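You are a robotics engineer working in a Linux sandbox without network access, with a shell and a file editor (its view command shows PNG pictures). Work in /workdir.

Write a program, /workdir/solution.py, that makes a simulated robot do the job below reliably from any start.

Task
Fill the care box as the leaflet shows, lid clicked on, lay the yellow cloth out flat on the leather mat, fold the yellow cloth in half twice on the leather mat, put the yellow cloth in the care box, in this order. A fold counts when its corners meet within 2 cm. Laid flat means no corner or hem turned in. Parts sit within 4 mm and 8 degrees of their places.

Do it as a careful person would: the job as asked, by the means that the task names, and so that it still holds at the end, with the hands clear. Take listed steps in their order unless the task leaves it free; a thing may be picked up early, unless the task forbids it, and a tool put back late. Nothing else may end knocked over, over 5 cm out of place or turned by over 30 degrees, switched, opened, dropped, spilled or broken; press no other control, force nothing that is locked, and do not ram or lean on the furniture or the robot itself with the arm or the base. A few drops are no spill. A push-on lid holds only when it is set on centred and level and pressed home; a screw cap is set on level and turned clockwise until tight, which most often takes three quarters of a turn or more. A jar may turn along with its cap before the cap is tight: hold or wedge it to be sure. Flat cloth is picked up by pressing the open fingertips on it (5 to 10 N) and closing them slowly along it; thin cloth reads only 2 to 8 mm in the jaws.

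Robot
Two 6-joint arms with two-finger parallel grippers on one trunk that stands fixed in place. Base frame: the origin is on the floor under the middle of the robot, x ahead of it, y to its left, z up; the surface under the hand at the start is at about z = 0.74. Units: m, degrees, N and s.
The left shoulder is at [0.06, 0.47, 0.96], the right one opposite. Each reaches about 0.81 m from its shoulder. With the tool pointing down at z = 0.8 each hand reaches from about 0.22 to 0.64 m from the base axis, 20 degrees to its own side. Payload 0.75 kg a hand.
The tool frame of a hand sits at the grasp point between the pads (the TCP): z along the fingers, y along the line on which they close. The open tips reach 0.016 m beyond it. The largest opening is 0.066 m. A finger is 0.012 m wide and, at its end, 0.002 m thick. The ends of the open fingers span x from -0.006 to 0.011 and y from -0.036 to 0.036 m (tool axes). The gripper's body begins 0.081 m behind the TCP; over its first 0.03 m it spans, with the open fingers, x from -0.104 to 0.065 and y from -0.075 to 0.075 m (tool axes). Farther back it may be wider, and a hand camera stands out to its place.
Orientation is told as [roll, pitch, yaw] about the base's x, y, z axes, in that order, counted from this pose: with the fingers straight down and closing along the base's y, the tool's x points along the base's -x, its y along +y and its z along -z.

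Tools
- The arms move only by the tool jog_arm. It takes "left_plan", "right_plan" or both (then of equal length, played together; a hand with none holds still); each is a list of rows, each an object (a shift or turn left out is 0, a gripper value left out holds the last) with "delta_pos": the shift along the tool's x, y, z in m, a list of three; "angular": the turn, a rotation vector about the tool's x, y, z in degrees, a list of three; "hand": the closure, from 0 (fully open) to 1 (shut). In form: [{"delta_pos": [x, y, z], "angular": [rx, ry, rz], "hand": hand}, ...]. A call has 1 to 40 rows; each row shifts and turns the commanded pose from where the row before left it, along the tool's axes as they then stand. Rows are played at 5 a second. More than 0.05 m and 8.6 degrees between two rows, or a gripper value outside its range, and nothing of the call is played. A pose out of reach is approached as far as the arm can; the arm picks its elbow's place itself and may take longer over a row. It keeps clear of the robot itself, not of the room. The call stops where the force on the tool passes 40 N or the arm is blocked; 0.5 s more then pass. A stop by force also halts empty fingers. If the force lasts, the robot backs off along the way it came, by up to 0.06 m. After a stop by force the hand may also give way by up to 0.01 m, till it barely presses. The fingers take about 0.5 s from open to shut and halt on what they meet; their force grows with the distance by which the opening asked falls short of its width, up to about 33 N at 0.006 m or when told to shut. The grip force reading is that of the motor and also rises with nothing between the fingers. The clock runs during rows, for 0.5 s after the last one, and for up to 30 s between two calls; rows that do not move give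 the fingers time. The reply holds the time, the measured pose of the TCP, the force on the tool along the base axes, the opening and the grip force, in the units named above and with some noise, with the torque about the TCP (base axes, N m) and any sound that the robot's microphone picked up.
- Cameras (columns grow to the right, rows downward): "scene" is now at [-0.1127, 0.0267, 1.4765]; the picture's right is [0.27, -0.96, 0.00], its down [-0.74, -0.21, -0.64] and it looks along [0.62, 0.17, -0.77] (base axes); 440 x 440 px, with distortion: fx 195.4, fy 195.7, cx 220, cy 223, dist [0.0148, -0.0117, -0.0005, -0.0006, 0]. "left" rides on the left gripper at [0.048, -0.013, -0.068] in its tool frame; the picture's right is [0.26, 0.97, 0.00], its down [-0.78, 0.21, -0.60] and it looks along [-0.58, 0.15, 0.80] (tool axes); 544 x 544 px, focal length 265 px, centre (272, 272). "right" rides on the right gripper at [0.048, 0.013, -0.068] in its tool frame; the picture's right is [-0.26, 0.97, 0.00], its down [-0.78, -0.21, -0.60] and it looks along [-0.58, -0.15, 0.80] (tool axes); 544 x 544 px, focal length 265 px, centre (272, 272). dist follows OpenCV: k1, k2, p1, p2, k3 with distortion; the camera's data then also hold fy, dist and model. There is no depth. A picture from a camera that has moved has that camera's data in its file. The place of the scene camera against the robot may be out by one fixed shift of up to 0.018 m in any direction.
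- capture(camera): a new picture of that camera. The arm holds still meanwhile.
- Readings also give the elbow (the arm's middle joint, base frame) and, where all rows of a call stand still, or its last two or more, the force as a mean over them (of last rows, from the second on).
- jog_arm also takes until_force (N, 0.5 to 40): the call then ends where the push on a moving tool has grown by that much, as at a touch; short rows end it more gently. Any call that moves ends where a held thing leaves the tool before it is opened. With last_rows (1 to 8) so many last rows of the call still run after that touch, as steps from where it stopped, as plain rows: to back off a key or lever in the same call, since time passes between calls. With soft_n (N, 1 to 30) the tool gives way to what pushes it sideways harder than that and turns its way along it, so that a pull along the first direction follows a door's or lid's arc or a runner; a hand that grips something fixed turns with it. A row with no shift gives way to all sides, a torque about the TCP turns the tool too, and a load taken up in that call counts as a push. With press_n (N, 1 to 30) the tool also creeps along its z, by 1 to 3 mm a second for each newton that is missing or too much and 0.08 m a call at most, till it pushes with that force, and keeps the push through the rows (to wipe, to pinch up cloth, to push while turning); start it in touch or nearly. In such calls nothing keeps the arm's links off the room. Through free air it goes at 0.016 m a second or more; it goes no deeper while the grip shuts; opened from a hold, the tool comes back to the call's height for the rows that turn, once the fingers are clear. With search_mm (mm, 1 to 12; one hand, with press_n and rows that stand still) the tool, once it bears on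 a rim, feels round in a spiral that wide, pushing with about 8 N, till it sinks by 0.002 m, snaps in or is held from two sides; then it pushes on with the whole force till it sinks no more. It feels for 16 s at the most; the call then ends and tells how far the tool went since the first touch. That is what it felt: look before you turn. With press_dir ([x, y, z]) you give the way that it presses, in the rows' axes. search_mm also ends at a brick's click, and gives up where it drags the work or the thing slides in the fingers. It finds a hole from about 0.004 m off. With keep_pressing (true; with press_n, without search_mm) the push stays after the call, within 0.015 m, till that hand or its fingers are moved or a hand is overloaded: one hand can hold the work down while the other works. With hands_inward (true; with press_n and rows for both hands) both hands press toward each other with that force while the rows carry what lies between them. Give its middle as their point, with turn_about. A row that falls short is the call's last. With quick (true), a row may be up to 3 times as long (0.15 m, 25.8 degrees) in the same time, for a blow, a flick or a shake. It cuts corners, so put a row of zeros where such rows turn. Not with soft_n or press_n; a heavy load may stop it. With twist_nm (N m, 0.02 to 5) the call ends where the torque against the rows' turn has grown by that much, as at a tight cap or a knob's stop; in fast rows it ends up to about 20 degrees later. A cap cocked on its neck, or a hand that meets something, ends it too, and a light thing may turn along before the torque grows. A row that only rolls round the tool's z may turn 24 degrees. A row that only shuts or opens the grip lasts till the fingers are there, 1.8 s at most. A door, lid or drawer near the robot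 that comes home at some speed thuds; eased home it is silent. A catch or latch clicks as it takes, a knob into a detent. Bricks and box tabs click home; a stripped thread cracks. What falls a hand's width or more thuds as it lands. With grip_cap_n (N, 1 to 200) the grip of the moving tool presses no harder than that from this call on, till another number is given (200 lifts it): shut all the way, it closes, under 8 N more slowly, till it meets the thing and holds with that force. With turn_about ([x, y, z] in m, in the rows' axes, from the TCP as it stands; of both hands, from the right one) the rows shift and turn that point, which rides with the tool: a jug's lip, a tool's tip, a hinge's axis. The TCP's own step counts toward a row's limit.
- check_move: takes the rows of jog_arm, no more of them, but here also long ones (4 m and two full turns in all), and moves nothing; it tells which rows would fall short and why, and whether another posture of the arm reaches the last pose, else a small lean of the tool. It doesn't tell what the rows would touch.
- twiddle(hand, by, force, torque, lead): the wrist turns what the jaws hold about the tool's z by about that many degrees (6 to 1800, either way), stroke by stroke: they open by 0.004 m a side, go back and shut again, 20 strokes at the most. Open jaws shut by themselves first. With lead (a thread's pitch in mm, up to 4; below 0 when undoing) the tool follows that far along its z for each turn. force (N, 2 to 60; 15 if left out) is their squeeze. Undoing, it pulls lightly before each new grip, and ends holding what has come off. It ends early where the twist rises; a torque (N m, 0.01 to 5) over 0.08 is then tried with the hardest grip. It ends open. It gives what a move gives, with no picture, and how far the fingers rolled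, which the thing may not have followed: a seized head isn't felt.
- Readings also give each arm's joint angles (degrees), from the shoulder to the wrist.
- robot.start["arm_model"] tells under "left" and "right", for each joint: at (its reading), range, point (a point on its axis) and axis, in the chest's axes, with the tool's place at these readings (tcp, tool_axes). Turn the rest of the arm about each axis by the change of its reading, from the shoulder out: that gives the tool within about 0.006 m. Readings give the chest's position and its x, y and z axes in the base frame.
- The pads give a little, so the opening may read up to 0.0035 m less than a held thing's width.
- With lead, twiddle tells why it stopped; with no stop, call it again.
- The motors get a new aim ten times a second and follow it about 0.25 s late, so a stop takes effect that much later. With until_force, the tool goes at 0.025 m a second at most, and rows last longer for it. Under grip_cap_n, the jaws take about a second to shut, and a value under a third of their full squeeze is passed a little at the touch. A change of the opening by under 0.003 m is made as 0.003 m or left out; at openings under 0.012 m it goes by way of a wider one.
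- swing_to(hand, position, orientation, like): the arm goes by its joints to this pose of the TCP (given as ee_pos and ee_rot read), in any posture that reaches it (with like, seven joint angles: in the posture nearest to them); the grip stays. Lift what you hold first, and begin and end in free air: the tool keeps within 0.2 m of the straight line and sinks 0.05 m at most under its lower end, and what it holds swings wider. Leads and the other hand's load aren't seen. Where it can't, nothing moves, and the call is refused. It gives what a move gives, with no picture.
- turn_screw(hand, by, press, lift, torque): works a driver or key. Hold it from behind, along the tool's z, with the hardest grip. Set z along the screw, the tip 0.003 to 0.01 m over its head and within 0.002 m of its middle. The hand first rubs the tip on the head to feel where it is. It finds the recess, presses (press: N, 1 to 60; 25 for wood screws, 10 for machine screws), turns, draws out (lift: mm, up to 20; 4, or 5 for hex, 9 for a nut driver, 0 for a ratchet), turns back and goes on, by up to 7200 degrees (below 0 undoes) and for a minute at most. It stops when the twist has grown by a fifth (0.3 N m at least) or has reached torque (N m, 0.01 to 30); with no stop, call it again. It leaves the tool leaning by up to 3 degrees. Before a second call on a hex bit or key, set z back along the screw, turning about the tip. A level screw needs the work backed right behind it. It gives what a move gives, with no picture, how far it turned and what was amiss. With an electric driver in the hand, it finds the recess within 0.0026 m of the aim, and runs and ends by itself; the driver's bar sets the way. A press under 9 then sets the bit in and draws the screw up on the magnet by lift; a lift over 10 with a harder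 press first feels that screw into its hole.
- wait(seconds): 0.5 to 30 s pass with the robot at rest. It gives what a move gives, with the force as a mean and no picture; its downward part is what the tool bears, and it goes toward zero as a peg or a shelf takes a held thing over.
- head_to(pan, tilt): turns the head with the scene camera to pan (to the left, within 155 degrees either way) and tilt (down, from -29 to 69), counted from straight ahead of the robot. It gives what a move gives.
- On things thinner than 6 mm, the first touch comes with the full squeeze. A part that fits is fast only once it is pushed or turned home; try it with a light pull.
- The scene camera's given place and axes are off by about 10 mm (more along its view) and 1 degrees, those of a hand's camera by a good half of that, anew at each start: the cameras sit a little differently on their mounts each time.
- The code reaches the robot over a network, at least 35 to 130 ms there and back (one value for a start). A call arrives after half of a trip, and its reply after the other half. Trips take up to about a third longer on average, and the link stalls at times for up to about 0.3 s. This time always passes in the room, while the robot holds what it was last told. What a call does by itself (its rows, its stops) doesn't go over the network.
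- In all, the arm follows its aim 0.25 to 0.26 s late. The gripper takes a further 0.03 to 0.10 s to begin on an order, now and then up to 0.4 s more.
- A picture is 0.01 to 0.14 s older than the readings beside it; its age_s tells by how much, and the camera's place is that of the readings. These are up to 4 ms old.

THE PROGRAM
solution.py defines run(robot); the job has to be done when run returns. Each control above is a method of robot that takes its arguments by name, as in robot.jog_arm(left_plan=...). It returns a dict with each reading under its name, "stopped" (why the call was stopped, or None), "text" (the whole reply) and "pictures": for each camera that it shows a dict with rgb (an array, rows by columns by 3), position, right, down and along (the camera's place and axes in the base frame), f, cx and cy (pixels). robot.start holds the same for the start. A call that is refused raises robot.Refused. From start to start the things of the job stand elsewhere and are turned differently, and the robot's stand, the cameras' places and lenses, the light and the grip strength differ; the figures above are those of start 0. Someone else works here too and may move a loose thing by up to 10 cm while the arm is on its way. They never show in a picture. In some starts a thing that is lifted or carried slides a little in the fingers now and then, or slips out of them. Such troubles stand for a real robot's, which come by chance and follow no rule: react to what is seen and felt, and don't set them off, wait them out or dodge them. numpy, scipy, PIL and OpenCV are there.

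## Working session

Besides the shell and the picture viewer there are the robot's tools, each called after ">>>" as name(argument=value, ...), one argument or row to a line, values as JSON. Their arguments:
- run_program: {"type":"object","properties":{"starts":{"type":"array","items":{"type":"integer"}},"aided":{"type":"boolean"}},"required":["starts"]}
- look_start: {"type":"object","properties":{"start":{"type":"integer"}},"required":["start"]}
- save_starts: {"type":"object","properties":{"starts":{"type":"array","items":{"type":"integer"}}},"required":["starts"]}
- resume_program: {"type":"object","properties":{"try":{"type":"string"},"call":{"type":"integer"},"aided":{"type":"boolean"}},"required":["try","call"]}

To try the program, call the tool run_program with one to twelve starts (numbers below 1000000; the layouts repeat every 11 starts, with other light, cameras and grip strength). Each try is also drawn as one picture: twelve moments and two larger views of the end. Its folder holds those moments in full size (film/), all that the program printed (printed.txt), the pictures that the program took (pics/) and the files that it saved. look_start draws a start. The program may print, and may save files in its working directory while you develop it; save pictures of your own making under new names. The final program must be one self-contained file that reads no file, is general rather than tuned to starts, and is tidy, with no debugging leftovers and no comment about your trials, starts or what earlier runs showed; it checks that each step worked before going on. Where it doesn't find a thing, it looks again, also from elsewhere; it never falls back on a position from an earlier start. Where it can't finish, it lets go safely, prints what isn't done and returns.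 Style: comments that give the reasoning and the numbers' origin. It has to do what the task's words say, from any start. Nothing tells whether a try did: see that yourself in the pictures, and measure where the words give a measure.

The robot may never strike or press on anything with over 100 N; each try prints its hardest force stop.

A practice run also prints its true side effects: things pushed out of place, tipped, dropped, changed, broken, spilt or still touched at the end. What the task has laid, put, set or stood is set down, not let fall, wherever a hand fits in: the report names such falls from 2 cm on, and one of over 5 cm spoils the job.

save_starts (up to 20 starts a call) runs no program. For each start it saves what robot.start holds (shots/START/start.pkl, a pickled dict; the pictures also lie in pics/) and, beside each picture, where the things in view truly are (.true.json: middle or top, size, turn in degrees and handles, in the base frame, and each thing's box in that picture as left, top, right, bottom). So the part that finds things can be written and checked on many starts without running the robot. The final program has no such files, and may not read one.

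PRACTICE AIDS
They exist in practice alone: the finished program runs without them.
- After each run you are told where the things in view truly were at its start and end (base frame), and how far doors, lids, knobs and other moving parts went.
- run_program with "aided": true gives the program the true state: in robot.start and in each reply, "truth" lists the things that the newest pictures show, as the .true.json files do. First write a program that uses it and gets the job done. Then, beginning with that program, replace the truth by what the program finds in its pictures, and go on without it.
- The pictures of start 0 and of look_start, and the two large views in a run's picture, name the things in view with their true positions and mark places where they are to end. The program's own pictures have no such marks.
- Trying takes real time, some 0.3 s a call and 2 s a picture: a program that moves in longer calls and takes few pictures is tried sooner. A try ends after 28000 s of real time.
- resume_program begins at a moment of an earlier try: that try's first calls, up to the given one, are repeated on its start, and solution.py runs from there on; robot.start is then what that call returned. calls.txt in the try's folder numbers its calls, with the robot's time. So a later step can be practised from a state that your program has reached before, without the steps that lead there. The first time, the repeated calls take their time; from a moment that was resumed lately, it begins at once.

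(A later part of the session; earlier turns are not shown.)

View /workdir/dev/m.png

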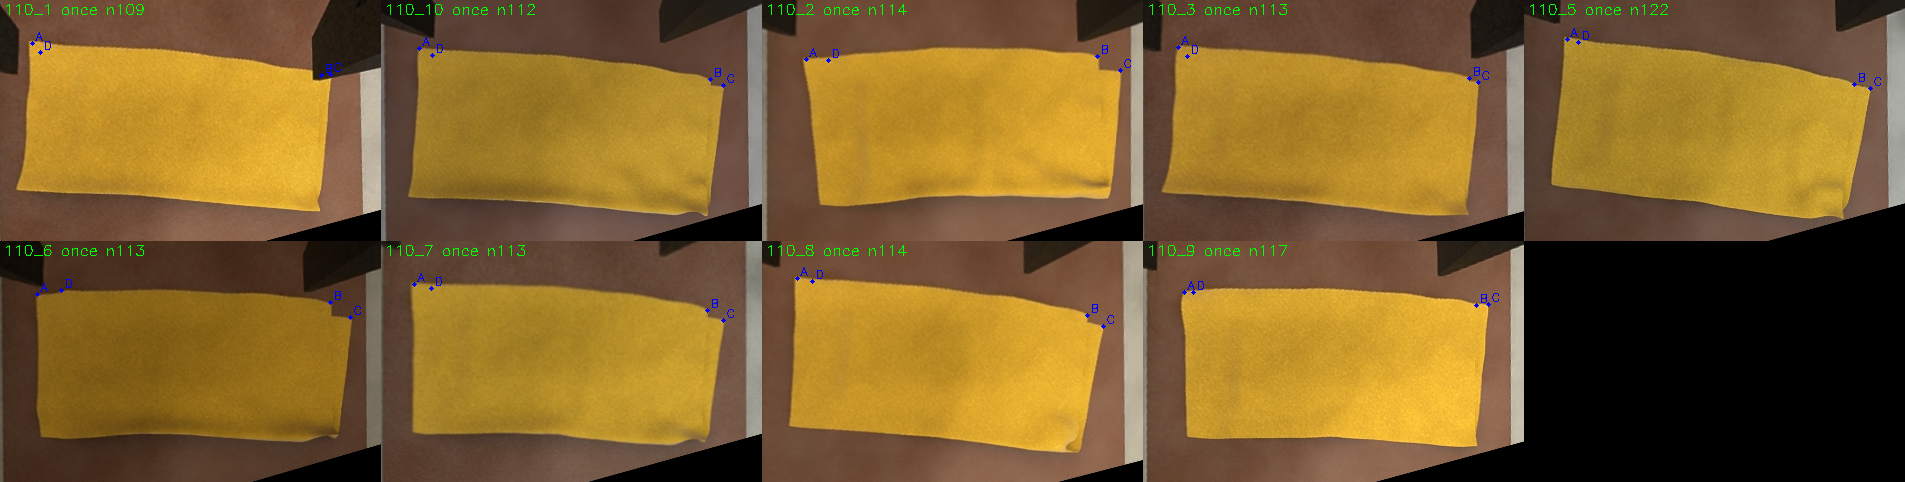

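```bash
cd /workdir; wc -l src/*.py dev/*.py | tail -60; cat src/i_cloth.py
```

```text
    46 dev/fing.py
    73 dev/fit1.py
    46 dev/fit2.py
    19 dev/fit3.py
    14 dev/ik2.py
   120 dev/kin.py
     8 dev/lg.py
    51 dev/lib.py
    11 dev/ls.py
    12 dev/mont.py
    14 dev/ortho.py
    16 dev/ov.py
     6 dev/pm.py
    13 dev/pp.py
    18 dev/pv.py
    19 dev/sag.py
    16 dev/sc.py
     3 dev/st.py
    16 dev/t_all.py
    24 dev/t_box.py
    13 dev/t_c.py
    23 dev/t_cal.py
    33 dev/t_cal2.py
    38 dev/t_cal3.py
    13 dev/t_drag.py
    25 dev/t_eg.py
     9 dev/t_f.py
    23 dev/t_f1.py
     6 dev/t_f2.py
    18 dev/t_flip.py
    11 dev/t_i.py
    11 dev/t_id.py
    15 dev/t_id2.py
    12 dev/t_id3.py
    11 dev/t_in.py
    14 dev/t_ip.py
    70 dev/t_items.py
     7 dev/t_k.py
    13 dev/t_k2.py
     7 dev/t_kit.py
     5 dev/t_l.py
    10 dev/t_o.py
    19 dev/t_p.py
    18 dev/t_pl.py
    19 dev/t_q.py
    15 dev/t_r.py
    28 dev/t_reg.py
    19 dev/t_s.py
     5 dev/t_sp.py
    44 dev/t_st.py
    16 dev/t_tent.py
    17 dev/t_tri.py
    29 dev/t_two.py
    64 dev/t_v1.py
    25 dev/t_v2.py
    39 dev/t_v3.py
    10 dev/t_x.py
     7 dev/t_z.py
    21 dev/tv.py
  3713 total
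# ----------------------------------------------------------------------------
# Handling the cloth
# ----------------------------------------------------------------------------
PRESS_REACH = 0.575      # a hand that presses needs some bend left in its arm
GATHER = 0.044           # the least opening that raises a pleat: narrower, the cloth stays flat
INSIDE = 0.011           # from a hem to the fingers' middle
SLACK = 0.004
SQUEEZE = 15             # well over the friction of the pressed fingertips


class Cloth:
    """Lays the cloth out, folds it twice and puts it into the box."""

    def __init__(self, body, eyes):
        self.body, self.eyes = body, eyes
        self.z = eyes.mat[2] + 0.001
        # The cloth's place: on the mat's near right part, where both hands reach its sides.
        self.middle = at_height(eyes.mat, self.z) - [0.025, 0.01, 0]

    # -- single moves ------------------------------------------------------------
    def carried(self, hand, point, yaw):
        """The most upright pose with the fingertips at a point."""
        return at_tips(point, self.body.arms[hand].leaning(np.asarray(point), yaw))

    def touching(self, hand, point, yaw, least=0.0, level=True):
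        """The pose with the fingertips' lowest edge on a point."""
        axes = self.body.arms[hand].leaning(point, yaw, level, least, PRESS_REACH)
        pos, axes = at_tips(point, axes)
        return pos + 0.0045 * np.clip(axes[2, 0] / 0.15, -1, 1) * axes[:, 0], axes

    def come_down(self, hand, pose, opening, within=0.001):
        body = self.body
        if body.travel(hand, *raised(pose, 0.03), opening=opening) or body.move(hand, raised(pose, 0.012), step=0.02):
            raise Miss("the hand's way was blocked")
        body.settle(hand, within=within, tries=3)
        if body.move(hand, raised(pose, 0.001), step=0.01):
            raise Miss("the fingers met something hard")

    def holds(self, hand):
        return 0.0007 < self.body.width(hand) < 0.025

    def pinch(self, hand, pose, opening=GATHER, shift=np.zeros(3), squeeze=SQUEEZE):
        """Presses the open fingertips on the cloth and closes them slowly, while the hand shifts."""
        body = self.body
        self.come_down(hand, pose, opening)
        body.press(hand, 7, [{}] * 5)
        note("   pinch", hand, (1000 * (body.pose(hand)[0] - pose[0])).round(1), round(attitude_parts(pose[1])[1]))
        pos, axes = body.aim[hand]
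        rows = body.rows(hand, [(pos + t * shift, axes) for t in np.linspace(0, 1, 8)[1:]])
        for row, width in zip(rows, np.linspace(opening, 0, 8)[1:]):
            row["hand"] = 1 - width / MAX_OPEN
        # A pleat that settles reads as a slip, and ends the call before the fingers are shut.
        if body.press(hand, 7, rows + [{}], grip_cap_n=squeeze) or body.width(hand) > 0.006:
            body.press(hand, 7, [{"hand": 1.0}, {}, {}], grip_cap_n=200)
        note("   width", body.width(hand))
        return self.holds(hand)

    def plough(self, edge, inward, thick, opening=0.05):
        """Grips all layers at an edge; a pinch from above takes only the top one.

        One finger stands still on the cloth and pins its layers.  The other, lower by
        the cloth's thickness, comes along the mat and ploughs the edge up against it.
        """
        yaw = wrap(bearing(inward) + 90, 180)
        pos, axes = self.touching("left", at_height(edge, self.z + thick / 2) + (opening / 2 - 0.005) * inward, yaw)
        turned = rot(thick / opening * np.cross(inward, UP)) @ axes
        return self.pinch("left", (pos + TIP * (axes - turned)[:, 2], turned), opening, 0.6 * opening * inward, 200)

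    def rub(self, hand, force, *way, step=0.006):
        """Presses on where the hand stands, and goes on pressing through some poses."""
        body, poses = self.body, []
        body.press(hand, force + 3, [{}] * 4)   # the joints' friction may pass for a lighter touch
        for pose in way:
            poses += body.line(hand, poses[-1] if poses else body.aim[hand], pose, step, turn=6)
        body.press(hand, force, body.rows(hand, poses))

    def carry(self, *way, step=0.02):
        """Moves the hands that hold the cloth through {hand: pose} way points."""
        body, hands = self.body, list(way[0])
        if len(hands) == 2:
            stopped = body.move_both(*way, step=step)
        else:
            stopped = body.move(hands[0], *(goal[hands[0]] for goal in way), step=step)
        if stopped or not all(self.holds(hand) for hand in hands):
            raise Miss("the cloth slipped")

    def let_go(self, hands, opening, back, rise=0.05):
        """Opens the fingers slowly, draws them out along their length, and rises upright."""
        body, plans = self.body, {}
        body.set_opening(hands, opening, 3)
        for hand in hands:
            start = pos, axes = body.aim[hand]
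            out = pos - back * axes[:, 2], axes
            above = self.carried(hand, out[0] + axes @ PAD + rise * UP, attitude_parts(axes)[0])
            plans[hand] = body.rows(hand, body.line(hand, start, out, 0.01) + body.line(hand, out, above, 0.02))
        body.play(plans)
        body.set_opening(hands, MAX_OPEN, grip_cap_n=200)

    def unhand(self, hand, outward):
        """Lets go of a hem that stands up between leaning fingers.

        The lower finger backs away level, so that the hem slides down its face and is not dragged.
        """
        body = self.body
        pos, axes = body.aim[hand]
        apart = axes[:, 1] * np.sign(axes[:, 1] @ outward)
        body.set_opening([hand], 0.012)         # opening reads as a slip, and would end the next call
        widths = np.linspace(0.012, 0.06, 6)
        rows = body.rows(hand, [(pos + w / 2 * (apart - 2 * apart[2] * UP), axes) for w in widths])
        for row, width in zip(rows, widths):
            row["hand"] = 1 - width / MAX_OPEN
        if body.play({hand: rows + [{}]}):
            body.set_opening([hand], widths[-1], 2)
        body.shift(hand, 0.05 * UP, step=0.015)
        body.set_opening([hand], MAX_OPEN, grip_cap_n=200)

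    def slide(self, start, end, yaw, turn=0.0):
        """Shifts and turns the folded cloth under the open fingertips: its layers cling to each other."""
        self.come_down("left", at_tips(start + 0.002 * UP, attitude(yaw)), MAX_OPEN, within=0.002)
        self.rub("left", 3, *(at_tips(start + t * (end - start) + 0.003 * UP, attitude(yaw + t * turn)) for t in (0.5, 1)))
        self.body.shift("left", 0.04 * UP, step=0.015)

    # -- looking -----------------------------------------------------------------
    def rough_look(self, *free_hands):
        self.body.park(*free_hands)
        return Sheet([self.eyes.shoot("scene")], Area((0.22, -0.45), (0.72, 0.68), 0.003), self.z + 0.005)

    def look(self, target, distance, height=0.0):
        """The outline from two sides, so that the fingers hide none of it."""
        self.body.park("right")
        views = [self.eyes.look("left", target - [0.1 * distance, 0, 0], 1.14 * distance, -105, tilt=12),
                 self.eyes.look("left", target, distance, 0, tilt=-4)]
        return Sheet([view for view in views if view], Area.around(target, 0.6 * distance, 0.001), self.z + height)

    def close_look(self, hand, place):
        """The corner at a place, seen from above by the hand that is to pinch it; failing that, any tip there."""
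        found = []
        for turn in (0, -45, 45):
            view = self.eyes.look(hand, place, 0.22, self.body.arms[hand].outward(place) + turn)
            found += seen_corners(view, Area.around(place, 0.12, 0.0007), self.z) if view else []
            found = sorted((corner for corner in found if norm(corner.tip - place) < (0.05 if corner.square else 0.03)),
                           key=lambda corner: (not corner.square, norm(corner.tip - place)))
            if found and found[0].square:
                break
        if not found:
            raise Miss("a corner of the cloth was lost from sight")
        return found[0]

    def corners(self, target):
        """The square corners that lie low, anticlockwise.  A raised fold may look like one, so heights are triangulated."""
        hand, seen, tips = "right" if target[1] < self.middle[1] - 0.16 else "left", [], []
        for turn in (-75, 0, 75):
            view = self.eyes.look(hand, target, 0.32, self.body.arms[hand].outward(target) + turn)
            seen += [(corner, view) for corner in (seen_corners(view, Area.around(target, 0.27, 0.001), self.z) if view else [])]
        for first, _ in seen:
            same = [(corner, view) for corner, view in seen if norm(corner.tip - first.tip) < 0.02]
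            if len({id(view) for corner, view in same if corner.square}) > 1:
                tip = meeting_point([(view.pos, corner.tip) for corner, view in same])
                if tip[2] < self.z + 0.009 and all(norm(tip - other) > 0.03 for other in tips):
                    tips.append(at_height(tip, self.z))
        note("   tips", [(1000 * tip[:2]).round().tolist() for tip in tips])
        return sorted(tips, key=lambda tip: bearing(tip - target))

    # -- laying out --------------------------------------------------------------
    def take(self, hand, place):
        """Pinches a corner by the hem that is to be the cloth's side.  Returns the hand's yaw against that hem."""
        body, arm = self.body, self.body.arms[hand]
        for deeper in (0.0, 0.004, 0.008):
            corner = self.close_look(hand, place)
            hems, place = corner.hems[::-1] if hand == "left" else corner.hems, corner.tip
            note("   take", hand, (1000 * corner.tip[:2]).round().tolist(), corner.square, [round(bearing(h)) for h in hems])
            for along, across in (hems, hems[::-1]):            # by the other hem only if the arm has to
                point = place + (GATHER / 2 + 0.007 + deeper) * along + (INSIDE + 0.003 + deeper) * across
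                yaw = bearing(along) + 90 * arm.sign            # this way round, the camera ends on the outside
                pose = self.touching(hand, point, yaw + 180 * (abs(wrap(yaw - arm.outward(point))) > 140))
                yaw, tilt, _ = attitude_parts(pose[1])
                if tilt < 45 and arm.reaches(*pose):
                    if self.pinch(hand, pose):
                        return wrap(yaw - bearing(hems[0]))
                    body.shift(hand, 0.03 * UP, step=0.015)
                    body.set_opening([hand], MAX_OPEN, grip_cap_n=200)
                    break
        raise Miss("a corner of the cloth was not gripped")

    def bring(self, hand, *way):
        """Carries the cloth through (point, yaw) way points."""
        self.carry(*({hand: self.carried(hand, point, yaw)} for point, yaw in way))

    def extreme(self, way, free_hand):
        """The point of the cloth that lies farthest in some direction."""
        outline = self.rough_look(free_hand).outline
        return outline[(outline @ heading(way)).argmax()]

    def take_pair(self, left, right):
        """Takes two neighbouring corners as they lie."""
        body = self.body
        body.park("left")
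        yaws = {"right": self.take("right", right)}
        if norm(left - right) < 0.26:           # it leans out of the other hand's way
            axes = attitude(attitude_parts(body.aim["right"][1])[0], 40, bearing(left - right))
            self.carry({"right": at_tips(body.fingertips("right") + 0.02 * UP, axes)})
        return {"left": self.take("left", left), **yaws}

    def find_pair(self, tip):
        """Gets hold of two neighbouring corners, however the cloth lies.

        Hung from any point, its lowest point is a corner; hung from a corner, it is the opposite
        one.  Hung between these two, the cloth is a triangle whose apex is a neighbour of both.
        """
        body, line = self.body, self.middle + [-0.05, 0.15, 0]
        if norm((tip - body.arms["left"].shoulder)[:2]) > 0.7:
            body.park("left")
            self.take("right", tip)
            self.bring("right", (body.fingertips("right") + 0.04 * UP, attitude_parts(body.aim["right"][1])[0]),
                       (line + [-0.04, -0.32, 0.03], 0))
            self.let_go(["right"], 0.03, 0.0)
            tip = self.extreme(90, "right")
        body.park("right")
        for _ in range(3):
            self.take("left", tip)
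            # It comes down on an arc about its lower end, and so stays as taut as it hung.
            arc = [line + [0, 0.42 * np.sin(t) - 0.41, 0.35 * np.cos(t) + 0.03] for t in np.linspace(0, np.pi / 2, 7)]
            self.bring("left", (body.fingertips("left") + 0.2 * UP, attitude_parts(body.aim["left"][1])[0]),
                       *((point, -45) for point in [line + [0, -0.32, 0.44], *arc, line + 0.03 * UP]))
            tip = self.extreme(-90, "right")
            note("   line", round(norm(tip - line), 3))
            if norm(tip - line) > 0.31:         # the diagonal is 0.42, of which the pinch takes 0.05
                break
            self.let_go(["left"], 0.03, 0.0)
        else:
            raise Miss("no corner of the cloth was found")
        yaws = {"right": self.take("right", tip)}
        held = {hand: body.fingertips(hand) for hand in HANDS}
        turned = {"left": -45, "right": yaws["right"] + 45}
        self.carry(*({hand: self.carried(hand, [x, held[hand][1] - aside, self.z + height], turned[hand]) for hand in HANDS}
                     for x, aside, height in ((0.36, 0, 0.08), (0.3, 0.07, 0.26), (0.28, 0.07, 0.21), (0.42, 0.07, 0.14),
                                              (0.5, 0.07, 0.06), (0.52, 0.07, 0.025))))
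        self.let_go(["left"], 0.03, 0.0)
        return {"left": self.take("left", self.extreme(180, "left")), **yaws}

    def spread(self, yaws):
        """Lifts the cloth by two neighbouring corners and lays it on the mat, towards the robot."""
        body = self.body
        note("   yaws", yaws)
        apart = CLOTH_SIDE - 2 * (INSIDE + 0.002) - SLACK
        edge = self.middle - [CLOTH_SIDE / 2, 0, 0]

        def both(ahead, height, aside=0.0, narrower=0.0):
            return {hand: self.carried(hand, edge + [ahead, aside + side * (apart - narrower) / 2, height], yaws[hand])
                    for hand, side in zip(HANDS, (1, -1))}

        aside = min(np.mean([body.fingertips(hand)[1] for hand in HANDS]) - edge[1], 0)
        self.carry({hand: raised(body.aim[hand], 0.05) for hand in HANDS},
                   both(0.065, 0.26, 0.8 * aside, 0.03), both(0.105, 0.36, 0.45 * aside, 0.01), both(0.245, 0.31), step=0.025)
        self.carry(both(0.29, 0.275), both(0.17, 0.19), both(0.05, 0.1), both(-0.018, 0.055), both(-0.04, 0.02))
        body.set_opening(HANDS, 0.03, 2)
        body.move_both(both(-0.046, 0.03), both(-0.04, 0.08), step=0.015)
        body.set_opening(HANDS, MAX_OPEN, grip_cap_n=200)

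    def draw_back(self):
        """Draws the cloth to its place by the middle of its far hem."""
        end = self.middle + [CLOTH_SIDE / 2 - 0.012, 0, 0]
        for _ in range(3):
            sheet = self.look(self.middle - [0.02, 0, 0], 0.42)
            start = sheet.edge((sheet.corners[1] + sheet.corners[2]) / 2, sheet.ahead) - 0.012 * sheet.ahead
            if norm(start - end) < 0.018 or sheet.share < 0.65:
                break
            self.come_down("left", self.touching("left", start, 0, level=False), 0.0, within=0.002)
            self.rub("left", 4, raised(self.touching("left", end, 0, level=False), 0.001))
            self.body.shift("left", 0.03 * UP, step=0.015)
            self.body.set_opening(["left"], MAX_OPEN)
        return sheet

    def is_flat(self, sheet):
        return sheet.is_rectangle(CLOTH_SIDE, CLOTH_SIDE, 0.024) and sheet.angles.max() < 124 and sheet.share > 0.93

    def lay_out(self, heaped, rounds=10):
        """Works on the cloth, from whatever state, till it lies flat at its place."""
        direct, tried = 0, []
        for _ in range(rounds):
            try:
                sheet = self.rough_look()
                tips = self.corners(sheet.centre)
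                note("rough", sheet.centre, round(sheet.share, 2))
                # A folded cloth's outline has corners that are none of its own; a heap's or a spread one's has not.
                pairs = [(left, right) for left, right in zip(tips, tips[1:] + tips[:1])
                         if (0.15 if heaped else 0.26) < norm(right - left) < 0.32 and -120 < bearing(right - left) < -10]
                if pairs and direct < 2 and (heaped or sheet.share > 0.85):
                    direct += 1
                    yaws = self.take_pair(*min(pairs, key=lambda pair: pair[0][0] + pair[1][0]))
                else:
                    fresh = [tip for tip in tips + list(sheet.corners) if all(norm(tip - other) > 0.02 for other in tried)]
                    tried.append(max(fresh[:len(tips)] or fresh or sheet.corners, key=lambda tip: tip[0] + tip[1]))
                    direct = 0
                    yaws = self.find_pair(tried[-1])
                heaped, tried = False, []
                self.spread(yaws)
                sheet = self.draw_back()
                tell("flat", sheet)
                if self.is_flat(sheet) and abs(sheet.yaw) < 6:
                    return sheet
            except Miss as miss:
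                self.recover(miss)
        raise Trouble("the cloth does not lie flat")

    def recover(self, miss):
        """Lowers what the hands still hold of the cloth, and lets go."""
        print(f"{miss}; trying again")
        body, plans = self.body, {}
        for hand in HANDS:
            if self.holds(hand):
                low = self.carried(hand, at_height(body.fingertips(hand), self.z + 0.03), attitude_parts(body.aim[hand][1])[0])
                plans[hand] = body.rows(hand, body.line(hand, body.aim[hand], low, 0.02))
        if plans:
            body.play(plans)
        body.back_off(*HANDS)

    # -- folding -----------------------------------------------------------------
    def side_grips(self, sheet):
        """The middles of the left and right sides, and the way from the right one to the left one."""
        corners = sheet.corners
        middles = {"right": (corners[0] + corners[1]) / 2, "left": (corners[2] + corners[3]) / 2}
        left = unit(middles["left"] - middles["right"])
        return sheet.edge(middles["left"], left), sheet.edge(middles["right"], -left), left

    def drape(self, left, back=0.11, end=0.08, first=38, last=45):
        """Lifts the cloth by its middle line, and lays the two hanging halves down together.

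        The hands come down on a shallow slope towards the robot, so the halves trail
        behind them and are drawn equally taut.
        """
        body, near = self.body, np.cross(UP, left)
        held = {hand: (body.fingertips(hand), body.pose(hand)[1]) for hand in HANDS}

        def both(nearer, height, lean):
            turn = rot(np.radians(lean) * np.cross(UP, near))
            return {hand: (tips + nearer * near + height * UP - TIP * turn @ axes[:, 2], turn @ axes)
                    for hand, (tips, axes) in held.items()}

        self.carry(both(0, 0.165, 8), step=0.015)
        self.carry(both(-back, 0.16, first), *(both((back + end) * t - back, 0.15 - 0.134 * t, first + (last - first) * t)
                                              for t in np.linspace(0, 1, 6)), step=0.012)
        self.let_go(HANDS, 0.02, 0.025)

    def fold_once(self, sheet):
        left_side, right_side, left = self.side_grips(sheet)
        if not (self.pinch("left", self.touching("left", left_side - INSIDE * left, bearing(-left)))
                and self.pinch("right", self.touching("right", right_side + INSIDE * left, bearing(left), 24))):
            raise Miss("the cloth's sides were not gripped")
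        self.drape(left)
        sheet = self.look(self.middle, 0.34, 0.001)
        tell("once", sheet)
        if not sheet.is_rectangle(0.48 * CLOTH_SIDE, CLOTH_SIDE, 0.022):
            raise Miss("the first fold is uneven")
        return sheet

    def fold_twice(self, sheet):
        """Takes both layers at the right end and lays them on the left end.

        A pinch from above takes the upper layer only.  So one finger stands still on
        the cloth, and the other, a little lower, ploughs both hems up from the mat.
        That leaves a pucker, which does no harm if it is far from the four corners.
        """
        body, left = self.body, sheet.left
        end = sheet.edge(sheet.corners[1] - 0.095 * sheet.ahead, -left)
        if not self.plough(end, left, 0.0035):
            raise Miss("the cloth's end was not gripped")
        start, axes = body.fingertips("left"), body.pose("left")[1]
        note("   held", (start - end) @ left - 0.005)
        goal = sheet.edge(sheet.corners[2] - 0.083 * sheet.ahead, left) - 0.034 * left + 0.016 * UP
        way = []
        for t in np.linspace(0.1, 1, 10):
            # The strong lean in mid-air tips the loose corners over to the right side.
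            turned = rot(-np.radians(np.interp(t, [0, 0.55, 0.7, 1], [0, 67, 68, 49])) * sheet.ahead) @ axes
            tips = start + (goal - start) * (1 - np.cos(np.pi * t)) / 2 + 0.09 * np.sin(np.pi * t) * UP
            way.append({"left": (tips - TIP * turned[:, 2], turned)})
        self.carry(*way, step=0.015)
        body.settle("left", within=0.002, tries=2)
        self.unhand("left", left)
        sheet = self.look(sheet.centre + 0.07 * left, 0.28, 0.004)
        tell("twice", sheet)
        if not sheet.is_rectangle(0.49 * CLOTH_SIDE, 0.49 * CLOTH_SIDE, 0.018):
            raise Miss("the second fold is uneven")
        return sheet

    def fold(self):
        for attempt in range(6):
            try:
                return self.fold_twice(self.fold_once(self.lay_out(heaped=attempt == 0)))
            except Miss as miss:
                self.recover(miss)
        raise Trouble("the cloth is not folded")

    # -- into the box ------------------------------------------------------------
    def stow(self, sheet):
        """Drags the cloth into the tray by its first fold: held at any other edge, its layers shift."""
        tray = placed(self.eyes.find_box(), [*TRAY, BOX_FLOOR - BOX_HEIGHT])
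        place = np.array([tray[0], self.middle[1] + 0.03, sheet.centre[2]])
        self.slide(sheet.centre, place, sheet.yaw, -95 - sheet.yaw)
        sheet = self.look(place, 0.28, 0.004)
        tell("turned", sheet)
        edge = sheet.edge(sheet.centre, sheet.left)
        if not self.plough(edge, -sheet.left, 0.006, 0.035):
            raise Miss("the folded cloth was not gripped")
        probe("shut")
        way = [[tray[0], edge[1] + 0.02, self.z + 0.042], tray + [0, -0.09, 0.04], tray + [0, -0.02, 0.035], tray + [0, 0.045, 0.017]]
        for point in way:
            self.carry({"left": at_tips(point, attitude(0))}, step=0.015)
            probe("in")
        self.let_go(["left"], 0.03, 0.0)
        for _ in range(3):
            sheet = self.look(tray, 0.28, tray[2] - self.z + 0.005)
            tell("stowed", sheet)
            gap = at_height(tray - sheet.centre, 0)
            if norm(gap) < 0.012:
                break
            start = sheet.centre + 0.03 * unit(gap)
            self.slide(start, start + gap, -90)
```

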